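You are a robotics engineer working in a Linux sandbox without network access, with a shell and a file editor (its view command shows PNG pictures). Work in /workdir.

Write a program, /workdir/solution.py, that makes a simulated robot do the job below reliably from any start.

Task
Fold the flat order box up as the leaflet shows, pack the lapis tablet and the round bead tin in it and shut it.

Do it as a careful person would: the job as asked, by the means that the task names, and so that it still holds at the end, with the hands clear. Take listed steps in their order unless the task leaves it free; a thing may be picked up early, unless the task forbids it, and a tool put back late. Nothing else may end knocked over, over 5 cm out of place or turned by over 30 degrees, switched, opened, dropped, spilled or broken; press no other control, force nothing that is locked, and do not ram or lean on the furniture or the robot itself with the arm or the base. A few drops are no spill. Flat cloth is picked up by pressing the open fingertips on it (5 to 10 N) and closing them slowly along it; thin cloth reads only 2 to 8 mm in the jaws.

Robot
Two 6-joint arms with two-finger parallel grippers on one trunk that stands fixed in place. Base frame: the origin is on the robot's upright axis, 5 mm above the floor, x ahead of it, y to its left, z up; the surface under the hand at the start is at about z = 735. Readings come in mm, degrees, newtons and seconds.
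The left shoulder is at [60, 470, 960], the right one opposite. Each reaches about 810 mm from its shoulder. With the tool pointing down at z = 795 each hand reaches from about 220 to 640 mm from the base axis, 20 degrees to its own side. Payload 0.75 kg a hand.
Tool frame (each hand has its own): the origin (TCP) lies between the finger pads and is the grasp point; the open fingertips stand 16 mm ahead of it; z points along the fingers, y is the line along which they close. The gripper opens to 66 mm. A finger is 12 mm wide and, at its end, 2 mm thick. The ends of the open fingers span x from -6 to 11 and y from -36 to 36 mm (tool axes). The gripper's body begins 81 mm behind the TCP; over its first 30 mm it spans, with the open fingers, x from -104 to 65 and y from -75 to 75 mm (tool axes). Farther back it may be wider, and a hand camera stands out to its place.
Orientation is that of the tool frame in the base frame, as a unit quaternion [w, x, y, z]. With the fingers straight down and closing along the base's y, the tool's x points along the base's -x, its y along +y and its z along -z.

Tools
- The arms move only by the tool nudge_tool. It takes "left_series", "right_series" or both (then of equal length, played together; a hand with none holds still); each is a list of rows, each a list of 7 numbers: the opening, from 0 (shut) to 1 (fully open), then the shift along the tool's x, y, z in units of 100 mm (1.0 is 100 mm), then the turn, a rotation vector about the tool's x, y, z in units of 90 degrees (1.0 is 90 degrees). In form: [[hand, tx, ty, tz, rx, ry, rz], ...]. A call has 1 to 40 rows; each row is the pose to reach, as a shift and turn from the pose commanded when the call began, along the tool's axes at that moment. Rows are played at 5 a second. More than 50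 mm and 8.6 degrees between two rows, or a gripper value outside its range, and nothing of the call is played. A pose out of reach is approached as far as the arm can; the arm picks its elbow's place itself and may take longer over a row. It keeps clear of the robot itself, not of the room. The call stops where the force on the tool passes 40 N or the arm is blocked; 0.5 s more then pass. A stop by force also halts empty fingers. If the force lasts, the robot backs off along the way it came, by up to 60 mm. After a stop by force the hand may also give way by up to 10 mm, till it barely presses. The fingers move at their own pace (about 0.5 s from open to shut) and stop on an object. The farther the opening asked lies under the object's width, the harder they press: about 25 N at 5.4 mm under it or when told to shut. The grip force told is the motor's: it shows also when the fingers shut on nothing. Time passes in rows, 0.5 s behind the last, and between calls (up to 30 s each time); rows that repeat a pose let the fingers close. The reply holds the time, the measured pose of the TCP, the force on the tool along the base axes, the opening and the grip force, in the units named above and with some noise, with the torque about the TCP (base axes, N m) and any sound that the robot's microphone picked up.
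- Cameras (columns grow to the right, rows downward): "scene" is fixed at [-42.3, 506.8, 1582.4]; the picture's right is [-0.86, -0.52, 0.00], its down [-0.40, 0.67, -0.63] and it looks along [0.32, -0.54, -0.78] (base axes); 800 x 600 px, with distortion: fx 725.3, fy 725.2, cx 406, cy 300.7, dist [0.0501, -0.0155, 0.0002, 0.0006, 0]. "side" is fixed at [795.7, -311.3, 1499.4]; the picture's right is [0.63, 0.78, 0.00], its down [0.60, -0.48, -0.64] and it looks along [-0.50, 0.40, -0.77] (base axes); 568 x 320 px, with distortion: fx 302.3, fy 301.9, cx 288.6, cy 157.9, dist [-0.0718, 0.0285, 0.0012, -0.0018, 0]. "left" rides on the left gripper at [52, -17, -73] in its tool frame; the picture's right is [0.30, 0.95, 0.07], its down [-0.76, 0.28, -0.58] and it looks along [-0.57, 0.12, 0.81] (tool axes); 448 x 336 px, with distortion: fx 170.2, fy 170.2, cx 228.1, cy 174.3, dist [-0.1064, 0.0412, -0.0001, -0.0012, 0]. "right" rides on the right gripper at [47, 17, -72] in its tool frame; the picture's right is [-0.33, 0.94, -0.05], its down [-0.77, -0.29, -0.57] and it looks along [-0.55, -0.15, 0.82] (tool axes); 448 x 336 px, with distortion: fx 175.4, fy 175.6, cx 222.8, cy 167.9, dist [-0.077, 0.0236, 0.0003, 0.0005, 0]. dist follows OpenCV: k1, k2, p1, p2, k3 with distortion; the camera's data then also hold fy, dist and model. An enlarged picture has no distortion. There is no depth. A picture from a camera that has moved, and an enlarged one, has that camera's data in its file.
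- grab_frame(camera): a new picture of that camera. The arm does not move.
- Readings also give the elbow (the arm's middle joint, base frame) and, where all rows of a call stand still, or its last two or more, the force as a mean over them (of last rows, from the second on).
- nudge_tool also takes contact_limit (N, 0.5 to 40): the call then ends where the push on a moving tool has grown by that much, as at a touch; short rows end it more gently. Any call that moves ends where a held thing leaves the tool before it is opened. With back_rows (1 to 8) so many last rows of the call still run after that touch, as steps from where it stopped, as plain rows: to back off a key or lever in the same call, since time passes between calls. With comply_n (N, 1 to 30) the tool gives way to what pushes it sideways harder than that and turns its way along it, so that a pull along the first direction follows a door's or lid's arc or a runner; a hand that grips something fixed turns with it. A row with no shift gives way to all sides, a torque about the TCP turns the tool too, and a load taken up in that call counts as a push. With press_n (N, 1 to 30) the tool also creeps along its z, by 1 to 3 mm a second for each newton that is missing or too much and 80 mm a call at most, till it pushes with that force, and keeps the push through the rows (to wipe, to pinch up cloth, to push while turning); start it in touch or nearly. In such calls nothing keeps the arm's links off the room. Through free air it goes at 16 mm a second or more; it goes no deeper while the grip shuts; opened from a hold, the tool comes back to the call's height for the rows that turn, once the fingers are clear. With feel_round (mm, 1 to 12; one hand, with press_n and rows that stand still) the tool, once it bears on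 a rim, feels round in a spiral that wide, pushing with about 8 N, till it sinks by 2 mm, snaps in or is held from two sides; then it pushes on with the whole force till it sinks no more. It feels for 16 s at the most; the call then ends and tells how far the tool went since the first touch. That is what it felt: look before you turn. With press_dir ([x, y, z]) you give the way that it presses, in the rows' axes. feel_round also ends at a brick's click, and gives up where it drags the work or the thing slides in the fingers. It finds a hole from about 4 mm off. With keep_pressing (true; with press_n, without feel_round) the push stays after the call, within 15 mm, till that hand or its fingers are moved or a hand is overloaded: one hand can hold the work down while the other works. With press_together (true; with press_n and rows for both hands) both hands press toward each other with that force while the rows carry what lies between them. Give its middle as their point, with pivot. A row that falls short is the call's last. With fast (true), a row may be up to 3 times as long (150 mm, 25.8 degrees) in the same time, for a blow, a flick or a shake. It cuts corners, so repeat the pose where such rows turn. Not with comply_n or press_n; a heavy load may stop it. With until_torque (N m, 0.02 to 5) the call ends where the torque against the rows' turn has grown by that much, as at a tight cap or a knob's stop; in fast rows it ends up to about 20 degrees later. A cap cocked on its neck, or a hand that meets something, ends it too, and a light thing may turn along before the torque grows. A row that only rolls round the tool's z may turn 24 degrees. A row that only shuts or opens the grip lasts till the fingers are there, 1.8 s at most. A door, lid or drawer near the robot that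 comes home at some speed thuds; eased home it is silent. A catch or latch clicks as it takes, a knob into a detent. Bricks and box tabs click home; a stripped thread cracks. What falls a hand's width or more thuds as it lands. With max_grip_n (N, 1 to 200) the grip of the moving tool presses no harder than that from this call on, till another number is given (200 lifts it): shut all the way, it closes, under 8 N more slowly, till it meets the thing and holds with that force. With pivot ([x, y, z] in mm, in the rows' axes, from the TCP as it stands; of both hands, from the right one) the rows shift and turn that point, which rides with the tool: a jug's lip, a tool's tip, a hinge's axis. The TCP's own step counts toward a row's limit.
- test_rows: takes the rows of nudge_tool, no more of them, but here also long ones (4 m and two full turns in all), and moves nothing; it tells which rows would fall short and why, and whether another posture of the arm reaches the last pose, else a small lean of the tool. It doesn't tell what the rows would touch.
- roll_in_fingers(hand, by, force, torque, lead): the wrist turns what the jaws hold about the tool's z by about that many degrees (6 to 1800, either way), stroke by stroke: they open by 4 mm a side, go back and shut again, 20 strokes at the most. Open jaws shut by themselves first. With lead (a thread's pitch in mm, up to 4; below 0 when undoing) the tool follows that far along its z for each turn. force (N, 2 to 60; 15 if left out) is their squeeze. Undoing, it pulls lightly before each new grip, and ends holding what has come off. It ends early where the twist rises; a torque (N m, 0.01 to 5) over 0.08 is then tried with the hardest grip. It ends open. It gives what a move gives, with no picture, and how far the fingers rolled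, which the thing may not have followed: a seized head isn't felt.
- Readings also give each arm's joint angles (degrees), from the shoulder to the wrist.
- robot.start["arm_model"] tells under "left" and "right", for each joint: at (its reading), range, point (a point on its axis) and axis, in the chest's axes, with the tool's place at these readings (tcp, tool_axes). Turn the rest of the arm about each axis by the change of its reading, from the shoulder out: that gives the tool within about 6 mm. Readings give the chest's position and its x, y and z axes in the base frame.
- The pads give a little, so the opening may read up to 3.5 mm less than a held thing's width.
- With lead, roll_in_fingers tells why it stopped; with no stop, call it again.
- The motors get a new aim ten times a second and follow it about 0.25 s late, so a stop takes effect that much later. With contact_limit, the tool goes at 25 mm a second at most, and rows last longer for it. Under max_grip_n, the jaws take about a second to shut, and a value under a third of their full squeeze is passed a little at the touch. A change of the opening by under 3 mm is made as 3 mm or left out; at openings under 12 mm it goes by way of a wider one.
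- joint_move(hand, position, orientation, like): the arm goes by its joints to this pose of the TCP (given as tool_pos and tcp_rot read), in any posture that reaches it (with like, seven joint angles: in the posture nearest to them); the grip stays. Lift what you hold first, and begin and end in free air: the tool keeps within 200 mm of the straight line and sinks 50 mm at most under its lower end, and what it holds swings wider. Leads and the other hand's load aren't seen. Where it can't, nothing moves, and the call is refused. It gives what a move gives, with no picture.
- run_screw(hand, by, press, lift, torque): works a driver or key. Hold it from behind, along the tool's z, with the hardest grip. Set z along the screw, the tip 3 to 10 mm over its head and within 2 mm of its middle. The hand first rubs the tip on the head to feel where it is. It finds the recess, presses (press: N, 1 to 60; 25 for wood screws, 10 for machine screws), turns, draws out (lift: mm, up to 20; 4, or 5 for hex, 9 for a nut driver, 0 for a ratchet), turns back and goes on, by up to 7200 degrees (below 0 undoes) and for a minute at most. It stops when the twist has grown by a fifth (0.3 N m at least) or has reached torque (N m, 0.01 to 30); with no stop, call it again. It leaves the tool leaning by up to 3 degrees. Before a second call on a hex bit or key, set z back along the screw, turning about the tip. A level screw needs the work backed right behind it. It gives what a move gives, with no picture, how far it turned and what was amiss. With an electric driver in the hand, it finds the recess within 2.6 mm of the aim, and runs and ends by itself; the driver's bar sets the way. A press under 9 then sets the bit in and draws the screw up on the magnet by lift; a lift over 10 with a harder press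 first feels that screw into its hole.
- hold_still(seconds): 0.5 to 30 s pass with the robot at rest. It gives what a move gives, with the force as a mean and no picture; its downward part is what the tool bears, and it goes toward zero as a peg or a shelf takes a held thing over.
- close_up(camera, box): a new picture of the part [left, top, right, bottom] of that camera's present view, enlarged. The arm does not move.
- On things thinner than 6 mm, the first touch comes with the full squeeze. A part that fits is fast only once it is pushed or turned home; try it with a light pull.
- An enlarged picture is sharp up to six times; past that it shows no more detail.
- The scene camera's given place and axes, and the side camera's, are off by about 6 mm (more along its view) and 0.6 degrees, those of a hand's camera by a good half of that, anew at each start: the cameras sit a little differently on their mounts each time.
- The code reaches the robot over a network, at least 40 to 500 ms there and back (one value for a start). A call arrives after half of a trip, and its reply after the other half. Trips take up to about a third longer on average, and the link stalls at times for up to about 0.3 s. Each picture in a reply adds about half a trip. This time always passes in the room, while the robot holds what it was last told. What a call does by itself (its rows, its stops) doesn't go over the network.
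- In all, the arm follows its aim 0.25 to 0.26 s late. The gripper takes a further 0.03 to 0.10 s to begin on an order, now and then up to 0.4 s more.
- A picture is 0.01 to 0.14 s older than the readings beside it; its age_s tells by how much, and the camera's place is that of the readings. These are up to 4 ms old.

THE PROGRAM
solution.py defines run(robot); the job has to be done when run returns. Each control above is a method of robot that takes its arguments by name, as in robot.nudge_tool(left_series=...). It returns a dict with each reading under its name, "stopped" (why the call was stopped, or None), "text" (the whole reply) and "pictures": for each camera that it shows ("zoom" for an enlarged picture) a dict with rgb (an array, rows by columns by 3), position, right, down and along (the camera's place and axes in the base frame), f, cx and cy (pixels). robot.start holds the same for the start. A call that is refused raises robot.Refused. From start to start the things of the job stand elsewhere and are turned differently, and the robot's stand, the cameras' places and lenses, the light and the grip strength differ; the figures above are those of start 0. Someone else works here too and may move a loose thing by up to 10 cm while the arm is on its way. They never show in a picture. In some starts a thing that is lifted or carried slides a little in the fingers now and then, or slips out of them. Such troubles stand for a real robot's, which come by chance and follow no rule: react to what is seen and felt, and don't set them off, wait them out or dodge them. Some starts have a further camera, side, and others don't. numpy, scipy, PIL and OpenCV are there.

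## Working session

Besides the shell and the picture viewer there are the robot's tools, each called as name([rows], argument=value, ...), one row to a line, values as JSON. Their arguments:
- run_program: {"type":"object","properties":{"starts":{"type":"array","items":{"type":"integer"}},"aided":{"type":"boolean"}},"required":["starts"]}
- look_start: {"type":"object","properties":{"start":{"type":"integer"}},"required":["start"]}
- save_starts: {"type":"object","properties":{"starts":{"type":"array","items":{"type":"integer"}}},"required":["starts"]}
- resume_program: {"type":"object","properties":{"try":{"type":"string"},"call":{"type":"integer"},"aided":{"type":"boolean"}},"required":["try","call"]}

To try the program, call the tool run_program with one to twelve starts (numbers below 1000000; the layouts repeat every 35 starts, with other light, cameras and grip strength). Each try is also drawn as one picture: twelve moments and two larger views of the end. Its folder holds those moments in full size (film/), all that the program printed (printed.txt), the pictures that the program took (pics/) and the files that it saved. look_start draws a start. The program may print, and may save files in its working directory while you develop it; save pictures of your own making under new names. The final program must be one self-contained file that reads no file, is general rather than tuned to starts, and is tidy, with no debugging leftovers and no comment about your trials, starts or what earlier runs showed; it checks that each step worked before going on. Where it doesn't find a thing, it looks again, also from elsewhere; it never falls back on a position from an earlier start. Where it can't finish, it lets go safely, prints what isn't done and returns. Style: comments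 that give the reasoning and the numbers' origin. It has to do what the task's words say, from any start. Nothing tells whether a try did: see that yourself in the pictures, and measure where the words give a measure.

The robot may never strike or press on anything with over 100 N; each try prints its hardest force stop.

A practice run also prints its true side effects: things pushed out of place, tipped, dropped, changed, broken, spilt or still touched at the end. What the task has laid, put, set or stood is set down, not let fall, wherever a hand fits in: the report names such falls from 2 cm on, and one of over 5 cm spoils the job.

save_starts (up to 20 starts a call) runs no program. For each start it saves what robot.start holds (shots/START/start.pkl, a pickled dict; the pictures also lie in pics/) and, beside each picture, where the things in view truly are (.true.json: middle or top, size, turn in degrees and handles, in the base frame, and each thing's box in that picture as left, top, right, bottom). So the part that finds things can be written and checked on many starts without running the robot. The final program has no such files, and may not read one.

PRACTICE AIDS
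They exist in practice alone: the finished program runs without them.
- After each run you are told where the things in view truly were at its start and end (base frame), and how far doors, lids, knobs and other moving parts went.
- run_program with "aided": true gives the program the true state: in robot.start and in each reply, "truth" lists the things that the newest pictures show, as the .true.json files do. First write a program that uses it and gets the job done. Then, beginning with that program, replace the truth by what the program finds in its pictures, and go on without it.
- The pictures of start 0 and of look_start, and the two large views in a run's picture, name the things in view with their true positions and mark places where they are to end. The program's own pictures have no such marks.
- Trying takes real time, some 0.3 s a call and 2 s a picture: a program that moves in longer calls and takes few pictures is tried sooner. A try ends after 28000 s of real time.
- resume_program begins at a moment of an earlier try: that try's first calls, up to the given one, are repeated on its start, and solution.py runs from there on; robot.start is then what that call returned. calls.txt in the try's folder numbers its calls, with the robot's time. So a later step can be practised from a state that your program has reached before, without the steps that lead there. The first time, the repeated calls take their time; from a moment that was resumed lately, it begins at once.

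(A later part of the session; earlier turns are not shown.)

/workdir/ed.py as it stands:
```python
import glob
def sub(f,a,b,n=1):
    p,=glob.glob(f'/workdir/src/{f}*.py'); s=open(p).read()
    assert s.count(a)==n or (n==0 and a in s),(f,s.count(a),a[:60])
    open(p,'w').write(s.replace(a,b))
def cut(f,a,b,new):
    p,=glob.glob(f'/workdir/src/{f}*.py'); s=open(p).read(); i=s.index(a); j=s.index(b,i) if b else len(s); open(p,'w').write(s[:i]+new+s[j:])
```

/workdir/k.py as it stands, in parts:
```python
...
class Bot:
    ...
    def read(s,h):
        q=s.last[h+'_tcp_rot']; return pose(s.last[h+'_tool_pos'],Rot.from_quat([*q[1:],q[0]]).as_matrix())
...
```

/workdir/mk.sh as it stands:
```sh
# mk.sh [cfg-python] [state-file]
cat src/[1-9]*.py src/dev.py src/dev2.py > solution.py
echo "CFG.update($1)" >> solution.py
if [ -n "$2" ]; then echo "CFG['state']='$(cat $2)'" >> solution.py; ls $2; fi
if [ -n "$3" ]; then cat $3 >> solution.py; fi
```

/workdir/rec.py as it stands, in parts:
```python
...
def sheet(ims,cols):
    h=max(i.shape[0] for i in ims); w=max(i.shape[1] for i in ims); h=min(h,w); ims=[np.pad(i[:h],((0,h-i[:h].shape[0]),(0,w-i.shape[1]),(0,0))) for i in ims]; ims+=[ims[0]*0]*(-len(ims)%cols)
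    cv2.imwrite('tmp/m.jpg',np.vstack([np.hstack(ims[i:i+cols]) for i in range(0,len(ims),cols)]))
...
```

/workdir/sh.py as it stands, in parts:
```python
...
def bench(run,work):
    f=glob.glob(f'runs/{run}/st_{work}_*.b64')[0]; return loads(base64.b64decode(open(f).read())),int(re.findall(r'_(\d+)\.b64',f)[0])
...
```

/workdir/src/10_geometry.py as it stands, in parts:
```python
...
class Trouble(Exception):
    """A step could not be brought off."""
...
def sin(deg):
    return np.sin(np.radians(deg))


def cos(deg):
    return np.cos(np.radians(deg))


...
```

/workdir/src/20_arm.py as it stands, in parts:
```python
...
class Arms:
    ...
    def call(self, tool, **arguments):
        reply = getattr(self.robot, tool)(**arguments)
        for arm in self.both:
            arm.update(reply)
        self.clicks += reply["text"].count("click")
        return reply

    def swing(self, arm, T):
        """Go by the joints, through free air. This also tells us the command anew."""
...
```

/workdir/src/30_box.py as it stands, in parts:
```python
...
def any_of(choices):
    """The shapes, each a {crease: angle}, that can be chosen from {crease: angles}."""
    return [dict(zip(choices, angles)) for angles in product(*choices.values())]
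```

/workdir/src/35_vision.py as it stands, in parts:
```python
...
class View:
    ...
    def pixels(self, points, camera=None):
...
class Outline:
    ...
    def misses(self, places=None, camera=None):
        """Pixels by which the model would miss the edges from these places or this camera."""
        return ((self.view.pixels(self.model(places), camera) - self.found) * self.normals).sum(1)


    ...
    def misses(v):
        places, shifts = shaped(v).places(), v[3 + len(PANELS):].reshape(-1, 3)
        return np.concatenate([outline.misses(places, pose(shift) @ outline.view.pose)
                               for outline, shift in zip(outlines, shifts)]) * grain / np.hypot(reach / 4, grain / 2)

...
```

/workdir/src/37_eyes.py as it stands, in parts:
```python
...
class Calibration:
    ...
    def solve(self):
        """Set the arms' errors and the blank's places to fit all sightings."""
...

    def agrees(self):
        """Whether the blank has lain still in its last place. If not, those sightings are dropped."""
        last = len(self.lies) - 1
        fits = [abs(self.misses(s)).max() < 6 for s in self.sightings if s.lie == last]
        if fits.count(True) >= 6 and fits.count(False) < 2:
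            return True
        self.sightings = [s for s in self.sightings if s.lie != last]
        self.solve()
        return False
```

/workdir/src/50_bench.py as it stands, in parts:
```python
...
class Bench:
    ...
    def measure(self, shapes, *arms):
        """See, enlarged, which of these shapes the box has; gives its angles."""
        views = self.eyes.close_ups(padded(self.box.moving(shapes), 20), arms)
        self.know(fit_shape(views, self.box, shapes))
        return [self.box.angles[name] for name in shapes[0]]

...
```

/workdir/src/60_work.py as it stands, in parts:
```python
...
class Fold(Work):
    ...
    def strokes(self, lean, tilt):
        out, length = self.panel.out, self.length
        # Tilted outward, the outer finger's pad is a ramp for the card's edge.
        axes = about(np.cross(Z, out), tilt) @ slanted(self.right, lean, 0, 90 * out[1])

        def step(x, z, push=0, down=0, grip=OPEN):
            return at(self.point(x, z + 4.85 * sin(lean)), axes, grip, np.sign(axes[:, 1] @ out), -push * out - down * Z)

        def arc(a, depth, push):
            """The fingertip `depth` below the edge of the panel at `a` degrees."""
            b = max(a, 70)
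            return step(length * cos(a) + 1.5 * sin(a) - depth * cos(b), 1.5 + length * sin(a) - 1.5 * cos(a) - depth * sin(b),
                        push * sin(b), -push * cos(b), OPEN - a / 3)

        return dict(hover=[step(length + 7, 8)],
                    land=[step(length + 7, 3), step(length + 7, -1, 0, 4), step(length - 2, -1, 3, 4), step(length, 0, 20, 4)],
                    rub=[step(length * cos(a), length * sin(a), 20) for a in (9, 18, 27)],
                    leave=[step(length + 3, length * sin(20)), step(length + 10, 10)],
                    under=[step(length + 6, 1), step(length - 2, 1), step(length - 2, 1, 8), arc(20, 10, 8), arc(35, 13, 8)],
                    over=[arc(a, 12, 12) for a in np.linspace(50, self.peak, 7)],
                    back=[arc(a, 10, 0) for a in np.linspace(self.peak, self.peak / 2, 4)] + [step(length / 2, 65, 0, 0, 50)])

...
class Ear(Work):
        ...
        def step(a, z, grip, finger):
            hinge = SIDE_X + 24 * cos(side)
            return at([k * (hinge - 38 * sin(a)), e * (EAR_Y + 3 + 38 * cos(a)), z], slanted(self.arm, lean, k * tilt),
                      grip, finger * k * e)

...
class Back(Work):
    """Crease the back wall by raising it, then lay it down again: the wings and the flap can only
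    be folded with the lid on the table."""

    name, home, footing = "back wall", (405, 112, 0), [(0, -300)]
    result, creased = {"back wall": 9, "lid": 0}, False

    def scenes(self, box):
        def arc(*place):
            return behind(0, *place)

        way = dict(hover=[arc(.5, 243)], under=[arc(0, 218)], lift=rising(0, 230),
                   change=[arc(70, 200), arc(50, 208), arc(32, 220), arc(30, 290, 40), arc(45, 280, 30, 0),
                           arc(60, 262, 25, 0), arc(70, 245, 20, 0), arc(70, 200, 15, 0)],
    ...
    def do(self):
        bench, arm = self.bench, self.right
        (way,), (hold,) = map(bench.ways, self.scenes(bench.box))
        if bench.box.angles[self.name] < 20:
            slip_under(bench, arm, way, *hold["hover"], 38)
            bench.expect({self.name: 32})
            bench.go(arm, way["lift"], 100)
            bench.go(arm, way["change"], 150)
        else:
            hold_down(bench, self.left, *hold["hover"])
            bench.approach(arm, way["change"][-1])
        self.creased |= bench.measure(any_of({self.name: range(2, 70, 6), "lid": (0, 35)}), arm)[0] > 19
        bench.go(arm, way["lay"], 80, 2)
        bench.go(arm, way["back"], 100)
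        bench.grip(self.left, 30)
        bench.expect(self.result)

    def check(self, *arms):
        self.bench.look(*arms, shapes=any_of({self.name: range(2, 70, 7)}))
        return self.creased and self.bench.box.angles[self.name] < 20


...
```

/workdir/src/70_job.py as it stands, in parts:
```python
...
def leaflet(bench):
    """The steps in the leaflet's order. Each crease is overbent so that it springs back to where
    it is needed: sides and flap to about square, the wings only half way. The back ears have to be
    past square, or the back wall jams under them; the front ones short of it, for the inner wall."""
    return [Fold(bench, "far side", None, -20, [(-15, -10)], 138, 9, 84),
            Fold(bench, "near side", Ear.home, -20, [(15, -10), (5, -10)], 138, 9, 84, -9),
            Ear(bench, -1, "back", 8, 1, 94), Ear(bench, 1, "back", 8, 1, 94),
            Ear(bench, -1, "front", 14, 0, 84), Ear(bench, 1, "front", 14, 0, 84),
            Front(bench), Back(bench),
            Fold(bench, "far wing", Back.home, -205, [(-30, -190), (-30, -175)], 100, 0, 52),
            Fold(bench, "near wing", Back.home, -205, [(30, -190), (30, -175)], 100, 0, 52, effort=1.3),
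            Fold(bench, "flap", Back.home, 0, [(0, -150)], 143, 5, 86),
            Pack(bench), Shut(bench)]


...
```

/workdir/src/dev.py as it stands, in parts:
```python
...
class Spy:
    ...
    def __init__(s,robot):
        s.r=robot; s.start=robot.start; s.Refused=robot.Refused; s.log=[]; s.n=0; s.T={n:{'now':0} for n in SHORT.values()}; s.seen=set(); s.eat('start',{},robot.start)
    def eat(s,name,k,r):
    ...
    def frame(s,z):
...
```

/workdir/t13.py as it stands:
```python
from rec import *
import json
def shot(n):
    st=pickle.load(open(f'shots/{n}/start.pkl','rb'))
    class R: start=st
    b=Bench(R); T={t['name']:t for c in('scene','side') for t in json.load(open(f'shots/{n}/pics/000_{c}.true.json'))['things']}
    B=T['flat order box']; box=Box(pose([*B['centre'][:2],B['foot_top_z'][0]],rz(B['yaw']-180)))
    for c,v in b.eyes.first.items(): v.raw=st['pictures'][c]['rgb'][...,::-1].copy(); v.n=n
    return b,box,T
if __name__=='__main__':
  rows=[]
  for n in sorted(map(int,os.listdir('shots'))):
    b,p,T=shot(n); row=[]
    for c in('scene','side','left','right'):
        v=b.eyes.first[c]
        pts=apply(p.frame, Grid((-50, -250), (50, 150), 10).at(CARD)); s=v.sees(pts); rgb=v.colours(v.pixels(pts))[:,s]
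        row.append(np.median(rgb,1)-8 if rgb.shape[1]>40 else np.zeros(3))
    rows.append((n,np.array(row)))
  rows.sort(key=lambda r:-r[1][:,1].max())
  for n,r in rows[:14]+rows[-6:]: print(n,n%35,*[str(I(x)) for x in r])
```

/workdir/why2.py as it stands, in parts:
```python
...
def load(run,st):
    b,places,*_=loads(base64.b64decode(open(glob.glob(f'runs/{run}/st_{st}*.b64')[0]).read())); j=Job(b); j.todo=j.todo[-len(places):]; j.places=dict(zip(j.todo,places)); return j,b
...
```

View /workdir/tmp/m.jpg

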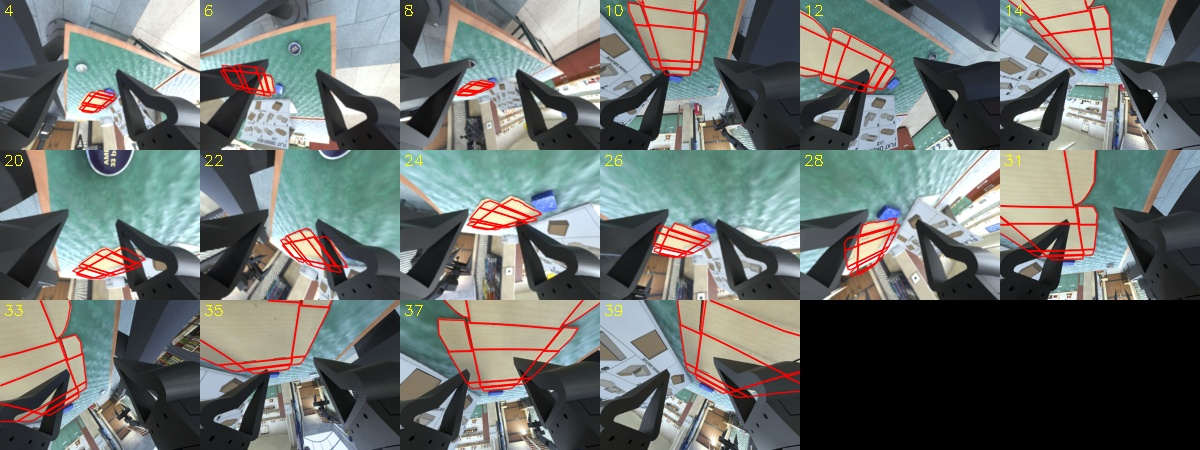

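```bash
cd /workdir && export OMP_NUM_THREADS=1 OPENBLAS_NUM_THREADS=1 && python3 - <<'E'
from ed import *
cut('37','    def agrees(self):',None,'''    def agrees(self):
        """Whether the blank has lain still in its last place. If not, the sightings of that place are
        dropped; else only the few that do not fit, as those from a flat angle may not."""
        last = [s for s in self.sightings if s.lie == len(self.lies) - 1]
        fits = [abs(self.misses(s)).max() < 6 for s in last]
        still = sum(fits) >= max(6, .75 * len(fits)) and any(fits[-2:])
        self.sightings = [s for s in self.sightings if s.lie != len(self.lies) - 1]
        self.sightings += [s for s, fit in zip(last, fits) if fit and still]
        self.solve()
        return still


''')
sub('60','rub=[step(length * cos(a), length * sin(a), 20) for a in (9, 18, 27)],','rub=[step(np.sqrt(length ** 2 - up ** 2), up, 20) for up in (7.5, 15, 22.5)],')
sub('60','leave=[step(length + 3, length * sin(20)),','leave=[step(length + 3, 16),')
sub('70','effort=1.3','effort=1.2')
sub('60','''        self.creased |= bench.measure(any_of({self.name: range(2, 70, 6), "lid": (0, 35)}), arm)[0] > 19
''','''        # If it looks as though the lid's crease has bent instead, a second stroke makes sure.
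        wall, lid = bench.measure(any_of({self.name: range(2, 70, 6), "lid": (0, 35)}), arm)
        self.creased += 1 if wall > 19 else .5 * (lid > 0)
''')
sub('60','{"back wall": 9, "lid": 0}, False','{"back wall": 9, "lid": 0}, 0')
sub('60','return self.creased and','return self.creased >= 1 and')
E
python3 rp.py 076_start71 076_start108 076_start84| cut -c1-100; sed -n 1,58p src/10_geometry.py; cat src/15_hand.py; sed -n 1,60p src/30_box.py
```

```text
076_start71 0f0f3101199511124 [ 8 -3  2] 0.1 [10 -3] [6 0] [([1.16, 0.96], 0), ([1.14, 0.97], 0), ([
076_start108 0f0f2110631111 [-1 -9 -3] -1.5 [ 6 -6] [ 6 -6] [([0.99, 0.97], 0), ([1.27, 0.98], 0), (
076_start84 0f0f01231010111112 [-1 -3  3] -0.3 [ 1 -1] [ 0 -1] [([1.06, 1.01], 1), ([1.05, 1.04], 1)
import re
from collections import namedtuple
from contextlib import suppress
from functools import lru_cache
from itertools import product

import cv2
import numpy as np
from numpy.linalg import inv, norm
from scipy.optimize import least_squares
from scipy.spatial.distance import cdist
from scipy.spatial.transform import Rotation


class Trouble(Exception):
    """A step could not be brought off."""


# ---------------------------------------------------------------- geometry

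X, Y, Z = np.eye(3)


def unit(v):
    v = np.asarray(v, float)
    return v / norm(v)


def sin(deg):
    return np.sin(np.radians(deg))


def cos(deg):
    return np.cos(np.radians(deg))


def rx(a):
    return np.array([[1, 0, 0], [0, cos(a), -sin(a)], [0, sin(a), cos(a)]])


def ry(a):
    return np.array([[cos(a), 0, sin(a)], [0, 1, 0], [-sin(a), 0, cos(a)]])


def rz(a):
    return np.array([[cos(a), -sin(a), 0], [sin(a), cos(a), 0], [0, 0, 1]])


def about(axis, deg):
    return Rotation.from_rotvec(unit(axis) * deg, degrees=True).as_matrix()


def heading(v):
    return np.degrees(np.arctan2(v[1], v[0]))


def wrap(deg):
    return (deg + 180) % 360 - 180
# ---------------------------------------------------------------- the hands

# A finger is a wedge, 9.7 by 2 mm at its tip. Per mm back from there, its half width, its
# thickness and the gap at its inner face grow by this much, and its middle drifts by this much
# along the tool's x (measured in pictures of it).
FINGER_WIDENS, FINGER_THICKENS, FINGER_GAP, FINGER_DRIFT = .275, .34, .09, -.075


def on_finger(side, opening, across, through, back):
    """A finger's point, `across` its width (-1 to 1) and `through` its thickness (0 to 1)."""
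    grown = np.minimum(back, 65)
    y = opening / 2 + FINGER_GAP * grown + through * (2 + FINGER_THICKENS * grown)
    return np.stack([across * (4.85 + FINGER_WIDENS * grown) + FINGER_DRIFT * grown, side * y, -back], -1)


def balls(xs, ys, zs, radius):
    return [(x, y, z, radius) for x in xs for y in ys for z in zs]


# The rest of a hand as balls that cover it, from the fingertips (measured in pictures of it).
HAND_BODY = np.array(balls((-29, -4, 21), range(-69, 70, 23), [-96], 12)     # the fingers' rail
                     + balls((-22, -4), (-15, 15), [-124], 26)               # motor
                     + balls([-4], [0], (-165, -205), 34)                    # wrist
                     + balls((-97, -70), (-11, 11), [-131], 25)              # housing on the back
                     + balls((30, 50), (-17, 17), [-100], 15))               # camera


@lru_cache(None)
def hand_balls(opening):
    """The whole hand as balls; the first eight are the fingers."""
    back = np.array([8, 22, 42, 64])
    return np.vstack([np.column_stack([on_finger(side, opening, 0, .5, back), 4 + FINGER_WIDENS * back])
                      for side in (1, -1)] + [HAND_BODY])


# ---------------------------------------------------------------- the box

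# The blank as it lies flat, in mm from the middle of its floor, measured in pictures of it:
# y runs to the front wall, x to the far side, z up from the table.
CARD = 3.0
SIDE_X, EAR_Y, FRONT_Y, BACK_Y, WING_X = 81.5, 73.3, 76.5, -76.7, 77.0      # creases
WALL = 48.0
LID_Y, FLAP_Y = BACK_Y - WALL, -267.9
FRONT_END, BACK_END = 177.5, -307.0
EAR_IN, EAR_OUT = 84.5, 127.3
SIDES = {-1: "near", 1: "far"}

# `out` points from the crease at `hinge` out over the panel.
Panel = namedtuple("Panel", "parent hinge out outline")


def mirrored(*half):
    return np.array(half + tuple((-x, y) for x, y in half[::-1]), np.float32)


def make_panels():
    panels = {
        "floor": Panel(None, BACK_Y * Y, Y, mirrored((SIDE_X, BACK_Y), (SIDE_X, FRONT_Y))),
        "front wall": Panel("floor", FRONT_Y * Y, Y, mirrored((82.6, FRONT_Y), (82.6, 124.6))),
        "wall top": Panel("front wall", 124.6 * Y, Y, mirrored((78.3, 124.6), (78.3, 131.4))),
        "inner wall": Panel("wall top", 131.4 * Y, Y, mirrored(
            (78.3, 131.4), (75.5, FRONT_END), (62, FRONT_END), (60, 180.5), (29, 180.5), (27, FRONT_END))),
        "back wall": Panel("floor", BACK_Y * Y, -Y, mirrored((81.3, LID_Y), (81.3, BACK_Y))),
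        "lid": Panel("back wall", LID_Y * Y, -Y, mirrored((77.3, FLAP_Y), (77.3, LID_Y))),
        "flap": Panel("lid", FLAP_Y * Y, -Y, mirrored((60.5, BACK_END), (72, FLAP_Y)))}
    for k, name in SIDES.items():
        def shape(*corners):
            return (np.array(corners) * [k, 1])[::k].astype(np.float32)

        panels[name + " side"] = Panel("floor", k * SIDE_X * X, k * X, shape(
            (SIDE_X, -EAR_Y), (129.3, -EAR_Y), (129.3, EAR_Y), (SIDE_X, EAR_Y)))
        panels[name + " front ear"] = Panel(name + " side", EAR_Y * Y, Y, shape(
            (EAR_IN, EAR_Y), (EAR_OUT, EAR_Y), (EAR_OUT, 113.6), (117.3, 133), (EAR_IN, 133)))
        panels[name + " back ear"] = Panel(name + " side", -EAR_Y * Y, -Y, shape(
            (EAR_IN, -127.6), (117.5, -127.6), (EAR_OUT, -108), (EAR_OUT, -EAR_Y), (EAR_IN, -EAR_Y)))
        panels[name + " wing"] = Panel("lid", k * WING_X * X, k * X, shape(
            (WING_X, -260), (117, -245), (117, -174), (109, -158), (101, -146), (93, -137), (85, -132),
            (WING_X, -131)))
    return panels


PANELS = make_panels()


def rim(outline, step=4):
    """Points along an anticlockwise outline, clear of its corners, and its outward normals there."""
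    points, normals = [], []
    for a, b in zip(outline, np.roll(outline, -1, 0)):
        length, along = norm(b - a), unit(b - a)
        for t in np.linspace(2.5, length - 2.5, int((length - 3) / step)):
            points.append([*a + along * t, CARD / 2])
            normals.append([along[1], -along[0], 0])
    return np.array(points), np.array(normals)
```

```bash
cd /workdir && export OMP_NUM_THREADS=1 OPENBLAS_NUM_THREADS=1 && python3 - <<'E'
from ed import *
sub('20','''        reply = getattr(self.robot, tool)(**arguments)
''','''        try:
            reply = getattr(self.robot, tool)(**arguments)
        except self.robot.Refused as refusal:
            for arm in self.both:
                arm.goal = arm.tip
            raise Trouble(f"a move was refused: {refusal}") from refusal
''')
s=open('src/dev.py').read()
s=s.replace("s.start=robot.start;","s.start={**robot.start,'pictures':{c:p for c,p in robot.start['pictures'].items() if c!='side' or not CFG.get('noside')}};")
open('src/dev.py','w').write(s)
E
bash mk.sh "fix=0,noside=1" && python3 dry.py 5 2>&1 | tail -2 | cut -c1-600
cat > t17.py <<'E'
from t13 import *
ims=[]
for n in(1,18,71,88,106,123,141,158,84,119):
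    b,p,T=shot(n); v=b.eyes.first['scene']; g=v.raw.min(-1)>150
    L=[t for t in json.load(open(f'shots/{n}/pics/000_scene.true.json'))['things'] if 'leaflet' in t['name']]
    c=v.pixels(np.array([740,p.frame[1,3],870.])).astype(int); im=np.pad(v.raw,((200,200),(200,200),(0,0)))[c[1]+30:c[1]+370,c[0]+30:c[0]+370]; ims.append(cv2.resize(im,(250,250),interpolation=cv2.INTER_AREA))
sheet(ims,5)
E
python3 t17.py
```

```text
pictures 171
44 survey: True0f1f21111111100011  | 128 Ls: to[333 -173]1 True0f1f20111111100022111110102 m86  | 164 Rs: to[413 8]-0 m86  | 188 Rb: m90  | 211 Lb: m92  | 234 Rf: m80  | 257 Lf: m80  | 303 F:  | 327 Bk: m26,0  | 361 Lw: to[406 111]0 m57  | 384 Rw: m52  | 407 Fl: m88  | 459 packing: to[373 81]16  | 504 Lid: m88,88  | end 0 s cpu 58 | 
```

View /workdir/tmp/m.jpg

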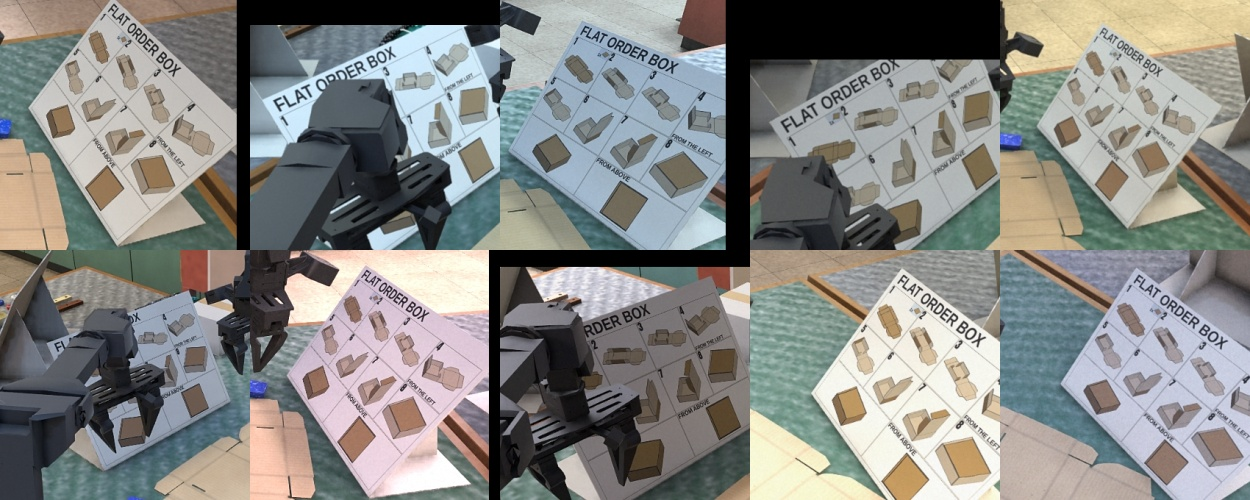

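run_program(starts=[145,151,140,148], aided=true)

```text
start 145: the program ran to its end; ended at 993 s after 642 calls; force stops 0; side effects: none; picture: runs/077_start145/film.png
truly, at the start (base frame, mm): flat order box middle [381.0, -269.0, 745.0], turned -179.0 degrees; lapis tablet middle [438.0, 49.0, 752.0], turned 157.0 degrees; flat order box inside top [381.0, -271.0, 747.0], turned -179.0 degrees; round bead tin middle [345.0, 101.0, 753.0], turned 118.0 degrees; flat order box back wall middle [383.0, -370.0, 745.0], turned to -0.0 degrees (shut 90.0, open 0.0); flat order box right back ear middle [278.0, -372.0, 745.0], turned to 0.0 degrees (shut 90.0, open 0.0); flat order box lid middle [386.0, -465.0, 745.0], turned to 0.0 degrees (shut 90.0, open 0.0); flat order box right lid wing middle [290.0, -471.0, 745.0], turned to 0.0 degrees (shut 90.0, open 0.0); flat order box left back ear middle [489.0, -367.0, 745.0], turned to 0.0 degrees (shut 90.0, open 0.0); flat order box right side middle [275.0, -272.0, 745.0], turned to -0.0 degrees (shut 90.0, open 0.0); flat order box left lid wing middle [481.0, -466.0, 745.0], turned to 0.0 degrees (shut 90.0, open 0.0); flat order box left side middle [487.0, -266.0, 745.0], turned to -0.0 degrees (shut 90.0, open 0.0); flat order box lid flap middle [388.0, -556.0, 745.0], turned to 0.0 degrees (shut 90.0, open 0.0); flat order box inner wall middle [377.0, -114.0, 745.0], turned to 0.0 degrees (shut 90.0, open 0.0); flat order box front wall middle [378.0, -168.0, 745.0], turned to -0.0 degrees (shut 90.0, open 0.0); flat order box right front ear middle [273.0, -169.0, 745.0], turned to -0.0 degrees (shut 90.0, open 0.0)
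truly, at the end (base frame, mm): flat order box middle [364.0, 85.0, 745.0], turned -175.0 degrees; lapis tablet middle [337.0, 74.0, 755.0], turned -85.0 degrees; flat order box inside top [364.0, 83.0, 747.0], turned -175.0 degrees; round bead tin middle [398.0, 80.0, 756.0], turned 122.0 degrees; flat order box wall top middle [358.0, 158.0, 793.0], turned to 93.9 degrees (shut 90.0, open 0.0); flat order box front wall middle [358.0, 161.0, 769.0], turned to 89.4 degrees (shut 90.0, open 0.0); flat order box right front ear middle [306.0, 154.0, 769.0], turned to 89.6 degrees (shut 90.0, open 0.0); flat order box inner wall middle [359.0, 154.0, 769.0], turned to 85.3 degrees (shut 90.0, open 0.0); flat order box lid flap middle [359.0, 151.0, 767.0], turned to 88.2 degrees (shut 90.0, open 0.0); flat order box left front ear middle [411.0, 162.0, 769.0], turned to 89.6 degrees (shut 90.0, open 0.0); flat order box lid middle [365.0, 80.0, 790.0], turned to 92.2 degrees (shut 90.0, open 0.0); flat order box right side middle [283.0, 78.0, 769.0], turned to 89.6 degrees (shut 90.0, open 0.0); flat order box right lid wing middle [287.0, 76.0, 771.0], turned to 87.8 degrees (shut 90.0, open 0.0); flat order box left lid wing middle [442.0, 89.0, 771.0], turned to 87.8 degrees (shut 90.0, open 0.0); flat order box left side middle [446.0, 91.0, 769.0], turned to 89.6 degrees (shut 90.0, open 0.0); flat order box right back ear middle [316.0, 8.0, 769.0], turned to 91.5 degrees (shut 90.0, open 0.0)
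truly, parts that move: flat order box back wall turns from 90 (shut) to 0 (open) degrees: -0 at the start, -1.2 to 90.6 on the way, 90.5 at the end; flat order box right back ear turns from 90 (shut) to 0 (open) degrees: 0 at the start, -11.4 to 172 on the way, 91.5 at the end; flat order box lid turns from 90 (shut) to 0 (open) degrees: 0 at the start, -3.2 to 92.2 on the way, 92.2 at the end; flat order box right lid wing turns from 90 (shut) to 0 (open) degrees: 0 at the start, 0 to 104 on the way, 87.8 at the end; flat order box left back ear turns from 90 (shut) to 0 (open) degrees: 0 at the start, -7.1 to 172 on the way, 93.2 at the end; flat order box right side turns from 90 (shut) to 0 (open) degrees: -0 at the start, -0 to 140 on the way, 89.6 at the end; flat order box left lid wing turns from 90 (shut) to 0 (open) degrees: 0 at the start, 0 to 103.2 on the way, 87.8 at the end; flat order box left side turns from 90 (shut) to 0 (open) degrees: -0 at the start, -0 to 137.9 on the way, 89.6 at the end

start 151: the program ran to its end; ended at 1201 s after 629 calls; force stops 0; side effects: none; picture: runs/077_start151/film.png
truly, at the start (base frame, mm): flat order box middle [486.0, -186.0, 741.0], turned 173.0 degrees; lapis tablet middle [602.0, 97.0, 747.0], turned -120.0 degrees; flat order box inside top [486.0, -188.0, 742.0], turned 173.0 degrees; round bead tin middle [467.0, 156.0, 748.0], turned -127.0 degrees; flat order box right side middle [381.0, -174.0, 741.0], turned to -0.0 degrees (shut 90.0, open 0.0); flat order box right back ear middle [369.0, -273.0, 741.0], turned to 0.0 degrees (shut 90.0, open 0.0); flat order box right front ear middle [394.0, -72.0, 741.0], turned to -0.0 degrees (shut 90.0, open 0.0); flat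 order box back wall middle [474.0, -286.0, 741.0], turned to -0.0 degrees (shut 90.0, open 0.0); flat order box front wall middle [498.0, -86.0, 741.0], turned to -0.0 degrees (shut 90.0, open 0.0); flat order box wall top middle [502.0, -59.0, 741.0], turned to -0.0 degrees (shut 90.0, open 0.0); flat order box right lid wing middle [368.0, -373.0, 741.0], turned to 0.0 degrees (shut 90.0, open 0.0); flat order box inner wall middle [505.0, -32.0, 741.0], turned to 0.0 degrees (shut 90.0, open 0.0); flat order box lid middle [462.0, -381.0, 741.0], turned to 0.0 degrees (shut 90.0, open 0.0); flat order box left side middle [591.0, -199.0, 741.0], turned to -0.0 degrees (shut 90.0, open 0.0); flat order box left back ear middle [579.0, -299.0, 741.0], turned to 0.0 degrees (shut 90.0, open 0.0); flat order box left front ear middle [603.0, -98.0, 741.0], turned to -0.0 degrees (shut 90.0, open 0.0)
truly, at the end (base frame, mm): flat order box middle [367.0, 91.0, 741.0], turned -174.0 degrees; lapis tablet middle [342.0, 87.0, 750.0], turned -83.0 degrees; flat order box inside top [367.0, 89.0, 742.0], turned -174.0 degrees; round bead tin middle [406.0, 91.0, 751.0], turned -121.0 degrees; flat order box wall top middle [359.0, 164.0, 788.0], turned to 93.5 degrees (shut 90.0, open 0.0); flat order box front wall middle [358.0, 167.0, 765.0], turned to 89.4 degrees (shut 90.0, open 0.0); flat order box right front ear middle [307.0, 158.0, 765.0], turned to 89.6 degrees (shut 90.0, open 0.0); flat order box inner wall middle [359.0, 160.0, 765.0], turned to 85.7 degrees (shut 90.0, open 0.0); flat order box lid flap middle [360.0, 157.0, 763.0], turned to 88.3 degrees (shut 90.0, open 0.0); flat order box left front ear middle [411.0, 169.0, 765.0], turned to 89.6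 degrees (shut 90.0, open 0.0); flat order box lid middle [368.0, 86.0, 785.0], turned to 92.0 degrees (shut 90.0, open 0.0); flat order box right side middle [286.0, 82.0, 765.0], turned to 89.7 degrees (shut 90.0, open 0.0); flat order box right lid wing middle [290.0, 80.0, 767.0], turned to 87.8 degrees (shut 90.0, open 0.0); flat order box left lid wing middle [445.0, 97.0, 767.0], turned to 87.8 degrees (shut 90.0, open 0.0); flat order box left side middle [448.0, 100.0, 765.0], turned to 89.7 degrees (shut 90.0, open 0.0); flat order box right back ear middle [321.0, 14.0, 765.0], turned to 94.6 degrees (shut 90.0, open 0.0)
truly, parts that move: flat order box right side turns from 90 (shut) to 0 (open) degrees: -0 at the start, -0 to 139.4 on the way, 89.7 at the end; flat order box right back ear turns from 90 (shut) to 0 (open) degrees: 0 at the start, -10.2 to 172 on the way, 94.6 at the end; flat order box right front ear turns from 90 (shut) to 0 (open) degrees: -0 at the start, -10.2 to 164.2 on the way, 89.6 at the end; flat order box back wall turns from 90 (shut) to 0 (open) degrees: -0 at the start, -1.1 to 90.7 on the way, 90.6 at the end; flat order box front wall turns from 90 (shut) to 0 (open) degrees: -0 at the start, -0 to 90.5 on the way, 89.4 at the end; flat order box wall top turns from 90 (shut) to 0 (open) degrees: -0 at the start, -0 to 97.1 on the way, 93.5 at the end; flat order box right lid wing turns from 90 (shut) to 0 (open) degrees: 0 at the start, 0 to 100.1 on the way, 87.8 at the end; flat order box inner wall turns from 90 (shut) to 0 (open) degrees: 0 at the start, 0 to 108.6 on the way, 85.7 at the end

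start 140: the program ran to its end; ended at 914 s after 635 calls; force stops 0; side effects: none; picture: runs/077_start140/film.png
truly, at the start (base frame, mm): flat order box middle [316.0, 20.0, 737.0], turned 159.0 degrees; lapis tablet middle [358.0, 354.0, 744.0], turned 100.0 degrees; flat order box inside top [316.0, 18.0, 738.0], turned 159.0 degrees; round bead tin middle [243.0, 249.0, 745.0], turned 59.0 degrees; flat order box inner wall middle [373.0, 164.0, 737.0], turned to 0.0 degrees (shut 90.0, open 0.0); flat order box back wall middle [280.0, -74.0, 737.0], turned to -0.0 degrees (shut 90.0, open 0.0); flat order box right side middle [218.0, 58.0, 737.0], turned to 0.0 degrees (shut 90.0, open 0.0); flat order box right back ear middle [182.0, -35.0, 737.0], turned to 0.0 degrees (shut 90.0, open 0.0); flat order box wall top middle [363.0, 139.0, 737.0], turned to -0.0 degrees (shut 90.0, open 0.0); flat order box left side middle [415.0, -19.0, 737.0], turned to -0.0 degrees (shut 90.0, open 0.0); flat order box front wall middle [353.0, 114.0, 737.0], turned to -0.0 degrees (shut 90.0, open 0.0); flat order box left back ear middle [378.0, -112.0, 737.0], turned to 0.0 degrees (shut 90.0, open 0.0); flat order box lid middle [245.0, -163.0, 737.0], turned to 0.0 degrees (shut 90.0, open 0.0); flat order box right front ear middle [255.0, 154.0, 737.0], turned to -0.0 degrees (shut 90.0, open 0.0); flat order box right lid wing middle [155.0, -131.0, 737.0], turned to 0.0 degrees (shut 90.0, open 0.0); flat order box left front ear middle [452.0, 77.0, 737.0], turned to -0.0 degrees (shut 90.0, open 0.0)
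truly, at the end (base frame, mm): flat order box middle [359.0, 107.0, 737.0], turned -173.0 degrees; lapis tablet middle [331.0, 96.0, 747.0], turned -83.0 degrees; flat order box inside top [359.0, 105.0, 738.0], turned -173.0 degrees; round bead tin middle [393.0, 106.0, 748.0], turned -113.0 degrees; flat order box wall top middle [350.0, 180.0, 784.0], turned to 93.0 degrees (shut 90.0, open 0.0); flat order box front wall middle [350.0, 183.0, 761.0], turned to 89.4 degrees (shut 90.0, open 0.0); flat order box inner wall middle [351.0, 176.0, 761.0], turned to 86.1 degrees (shut 90.0, open 0.0); flat order box right front ear middle [298.0, 174.0, 761.0], turned to 89.6 degrees (shut 90.0, open 0.0); flat order box lid flap middle [351.0, 173.0, 758.0], turned to 88.2 degrees (shut 90.0, open 0.0); flat order box left front ear middle [403.0, 186.0, 761.0], turned to 89.6 degrees (shut 90.0, open 0.0); flat order box lid middle [359.0, 102.0, 781.0], turned to 92.1 degrees (shut 90.0, open 0.0); flat order box right lid wing middle [282.0, 96.0, 763.0], turned to 87.8 degrees (shut 90.0, open 0.0); flat order box right side middle [278.0, 97.0, 761.0], turned to 89.6 degrees (shut 90.0, open 0.0); flat order box left lid wing middle [436.0, 113.0, 763.0], turned to 87.8 degrees (shut 90.0, open 0.0); flat order box left side middle [440.0, 116.0, 761.0], turned to 89.6 degrees (shut 90.0, open 0.0); flat order box right back ear middle [313.0, 29.0, 761.0], turned to 92.2 degrees (shut 90.0, open 0.0)
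truly, parts that move: flat order box inner wall turns from 90 (shut) to 0 (open) degrees: 0 at the start, 0 to 109.7 on the way, 86.1 at the end; flat order box back wall turns from 90 (shut) to 0 (open) degrees: -0 at the start, -1.2 to 90.6 on the way, 90.6 at the end; flat order box right side turns from 90 (shut) to 0 (open) degrees: 0 at the start, 0 to 140.2 on the way, 89.6 at the end; flat order box right back ear turns from 90 (shut) to 0 (open) degrees: 0 at the start, -11.9 to 172 on the way, 92.2 at the end; flat order box wall top turns from 90 (shut) to 0 (open) degrees: -0 at the start, -0 to 97.5 on the way, 93 at the end; flat order box left side turns from 90 (shut) to 0 (open) degrees: -0 at the start, -0 to 145.9 on the way, 89.6 at the end; flat order box front wall turns from 90 (shut) to 0 (open) degrees: -0 at the start, -0 to 90.5 on the way, 89.4 at the end; flat order box left back ear turns from 90 (shut) to 0 (open) degrees: 0 at the start, -27.3 to 172 on the way, 93.2 at the end

start 148: the program ran to its end; ended at 1347 s after 703 calls; force stops 0; side effects: none; picture: runs/077_start148/film.png
truly, at the start (base frame, mm): flat order box middle [305.0, -256.0, 740.0], turned 176.0 degrees; lapis tablet middle [366.0, 41.0, 747.0], turned -147.0 degrees; flat order box inside top [305.0, -258.0, 742.0], turned 176.0 degrees; round bead tin middle [520.0, 28.0, 748.0], turned 175.0 degrees; order box leaflet middle [531.0, -321.0, 872.0], turned -97.0 degrees; flat order box inner wall middle [315.0, -101.0, 740.0], turned to 0.0 degrees (shut 90.0, open 0.0); flat order box wall top middle [314.0, -128.0, 740.0], turned to -0.0 degrees (shut 90.0, open 0.0); flat order box front wall middle [312.0, -156.0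, 740.0], turned to -0.0 degrees (shut 90.0, open 0.0); flat order box left back ear middle [403.0, -363.0, 740.0], turned to 0.0 degrees (shut 90.0, open 0.0); flat order box left front ear middle [417.0, -161.0, 740.0], turned to -0.0 degrees (shut 90.0, open 0.0); flat order box left side middle [410.0, -263.0, 740.0], turned to -0.0 degrees (shut 90.0, open 0.0); flat order box left lid wing middle [387.0, -462.0, 740.0], turned to 0.0 degrees (shut 90.0, open 0.0); flat order box right front ear middle [207.0, -147.0, 740.0], turned to -0.0 degrees (shut 90.0, open 0.0); flat order box back wall middle [298.0, -357.0, 740.0], turned to -0.0 degrees (shut 90.0, open 0.0); flat order box lid middle [292.0, -452.0, 740.0], turned to 0.0 degrees (shut 90.0, open 0.0); flat order box lid flap middle [285.0, -543.0, 740.0], turned to 0.0 degrees (shut 90.0, open 0.0)
truly, at the end (base frame, mm): flat order box middle [333.0, 82.0, 740.0], turned 169.0 degrees; lapis tablet middle [305.0, 85.0, 750.0], turned -101.0 degrees; round bead tin middle [368.0, 71.0, 751.0], turned 15.0 degrees; flat order box wall top middle [347.0, 154.0, 788.0], turned to 90.8 degrees (shut 90.0, open 0.0); order box leaflet middle [531.0, -321.0, 872.0], turned -97.0 degrees; flat order box right front ear middle [295.0, 163.0, 765.0], turned to 89.6 degrees (shut 90.0, open 0.0); flat order box front wall middle [347.0, 157.0, 765.0], turned to 89.4 degrees (shut 90.0, open 0.0); flat order box inner wall middle [346.0, 150.0, 765.0], turned to 88.3 degrees (shut 90.0, open 0.0); flat order box lid flap middle [345.0, 147.0, 762.0], turned to 88.1 degrees (shut 90.0, open 0.0); flat order box left front ear middle [398.0, 144.0, 765.0], turned to 89.6 degrees (shut 90.0, open 0.0); flat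 order box lid middle [332.0, 77.0, 785.0], turned to 92.2 degrees (shut 90.0, open 0.0); flat order box right side middle [253.0, 97.0, 765.0], turned to 89.9 degrees (shut 90.0, open 0.0); flat order box right lid wing middle [256.0, 93.0, 767.0], turned to 87.8 degrees (shut 90.0, open 0.0); flat order box left lid wing middle [409.0, 65.0, 767.0], turned to 87.8 degrees (shut 90.0, open 0.0); flat order box left side middle [413.0, 67.0, 765.0], turned to 89.7 degrees (shut 90.0, open 0.0); flat order box right back ear middle [266.0, 21.0, 765.0], turned to 93.5 degrees (shut 90.0, open 0.0)
truly, parts that move: flat order box inner wall turns from 90 (shut) to 0 (open) degrees: 0 at the start, 0 to 110.1 on the way, 88.3 at the end; flat order box wall top turns from 90 (shut) to 0 (open) degrees: -0 at the start, -0.1 to 97.4 on the way, 90.8 at the end; flat order box front wall turns from 90 (shut) to 0 (open) degrees: -0 at the start, -0 to 90.6 on the way, 89.4 at the end; flat order box left back ear turns from 90 (shut) to 0 (open) degrees: 0 at the start, -18.2 to 168.7 on the way, 95.3 at the end; flat order box left front ear turns from 90 (shut) to 0 (open) degrees: -0 at the start, -18.2 to 168.7 on the way, 89.6 at the end; flat order box left side turns from 90 (shut) to 0 (open) degrees: -0 at the start, -0 to 142.6 on the way, 89.7 at the end; flat order box left lid wing turns from 90 (shut) to 0 (open) degrees: 0 at the start, 0 to 111.7 on the way, 87.8 at the end; flat order box right front ear turns from 90 (shut) to 0 (open) degrees: -0 at the start, -12.3 to 165 on the way, 89.6 at the end
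```

```bash
cd /workdir && cat > f.sh <<'E'
for d in runs/$1_*; do echo "== $d"; grep -E "FAILED|^[a-z]|#|err|!|no t|False|Lid:" $d/out.txt | grep -v -E "heard: click|left the tool" | cut -c1-150; done
E
bash f.sh 077
```

```text
== runs/077_start140
353 Bk FAILED: Bk9 Lid-3 to[356 12]1 m2/29,35/0 
360 Bk FAILED: 
454 Rw FAILED: Rw8 to[392 114]0 m4/8 
465 Rw FAILED: m9/8 
633 Lid: Bk91 Lid92 Rw88 Lw88 m88/87,88/87 
end 914 s cpu 61
== runs/077_start145
471 Rw FAILED: Bk12 Rw5 m3/5 e5
482 Rw FAILED: m4/5 
504 look err [-0.6 5.4 0 ]
640 Lid: Bk90 Lid92 Rw88 Lw88 m88/87,88/87 e3
end 993 s cpu 60
== runs/077_start148
701 Lid: Bk90 Lid92 Rw88 Lw88 m88/88,88/87 
end 1347 s cpu 69
== runs/077_start151
357 F FAILED: Rs89 Ls89 Rf90 F90 T78 I101 !T52/78,I50/101 
362 F FAILED: !T53/78,I50/101 e3
398 F: T94 I86 !T54/78,I50/101 !T54/78,I50/101 
627 Lid: Bk91 Lid92 Rw88 Lw88 Fl88 m88/88,88/87 e3
end 1201 s cpu 55
```

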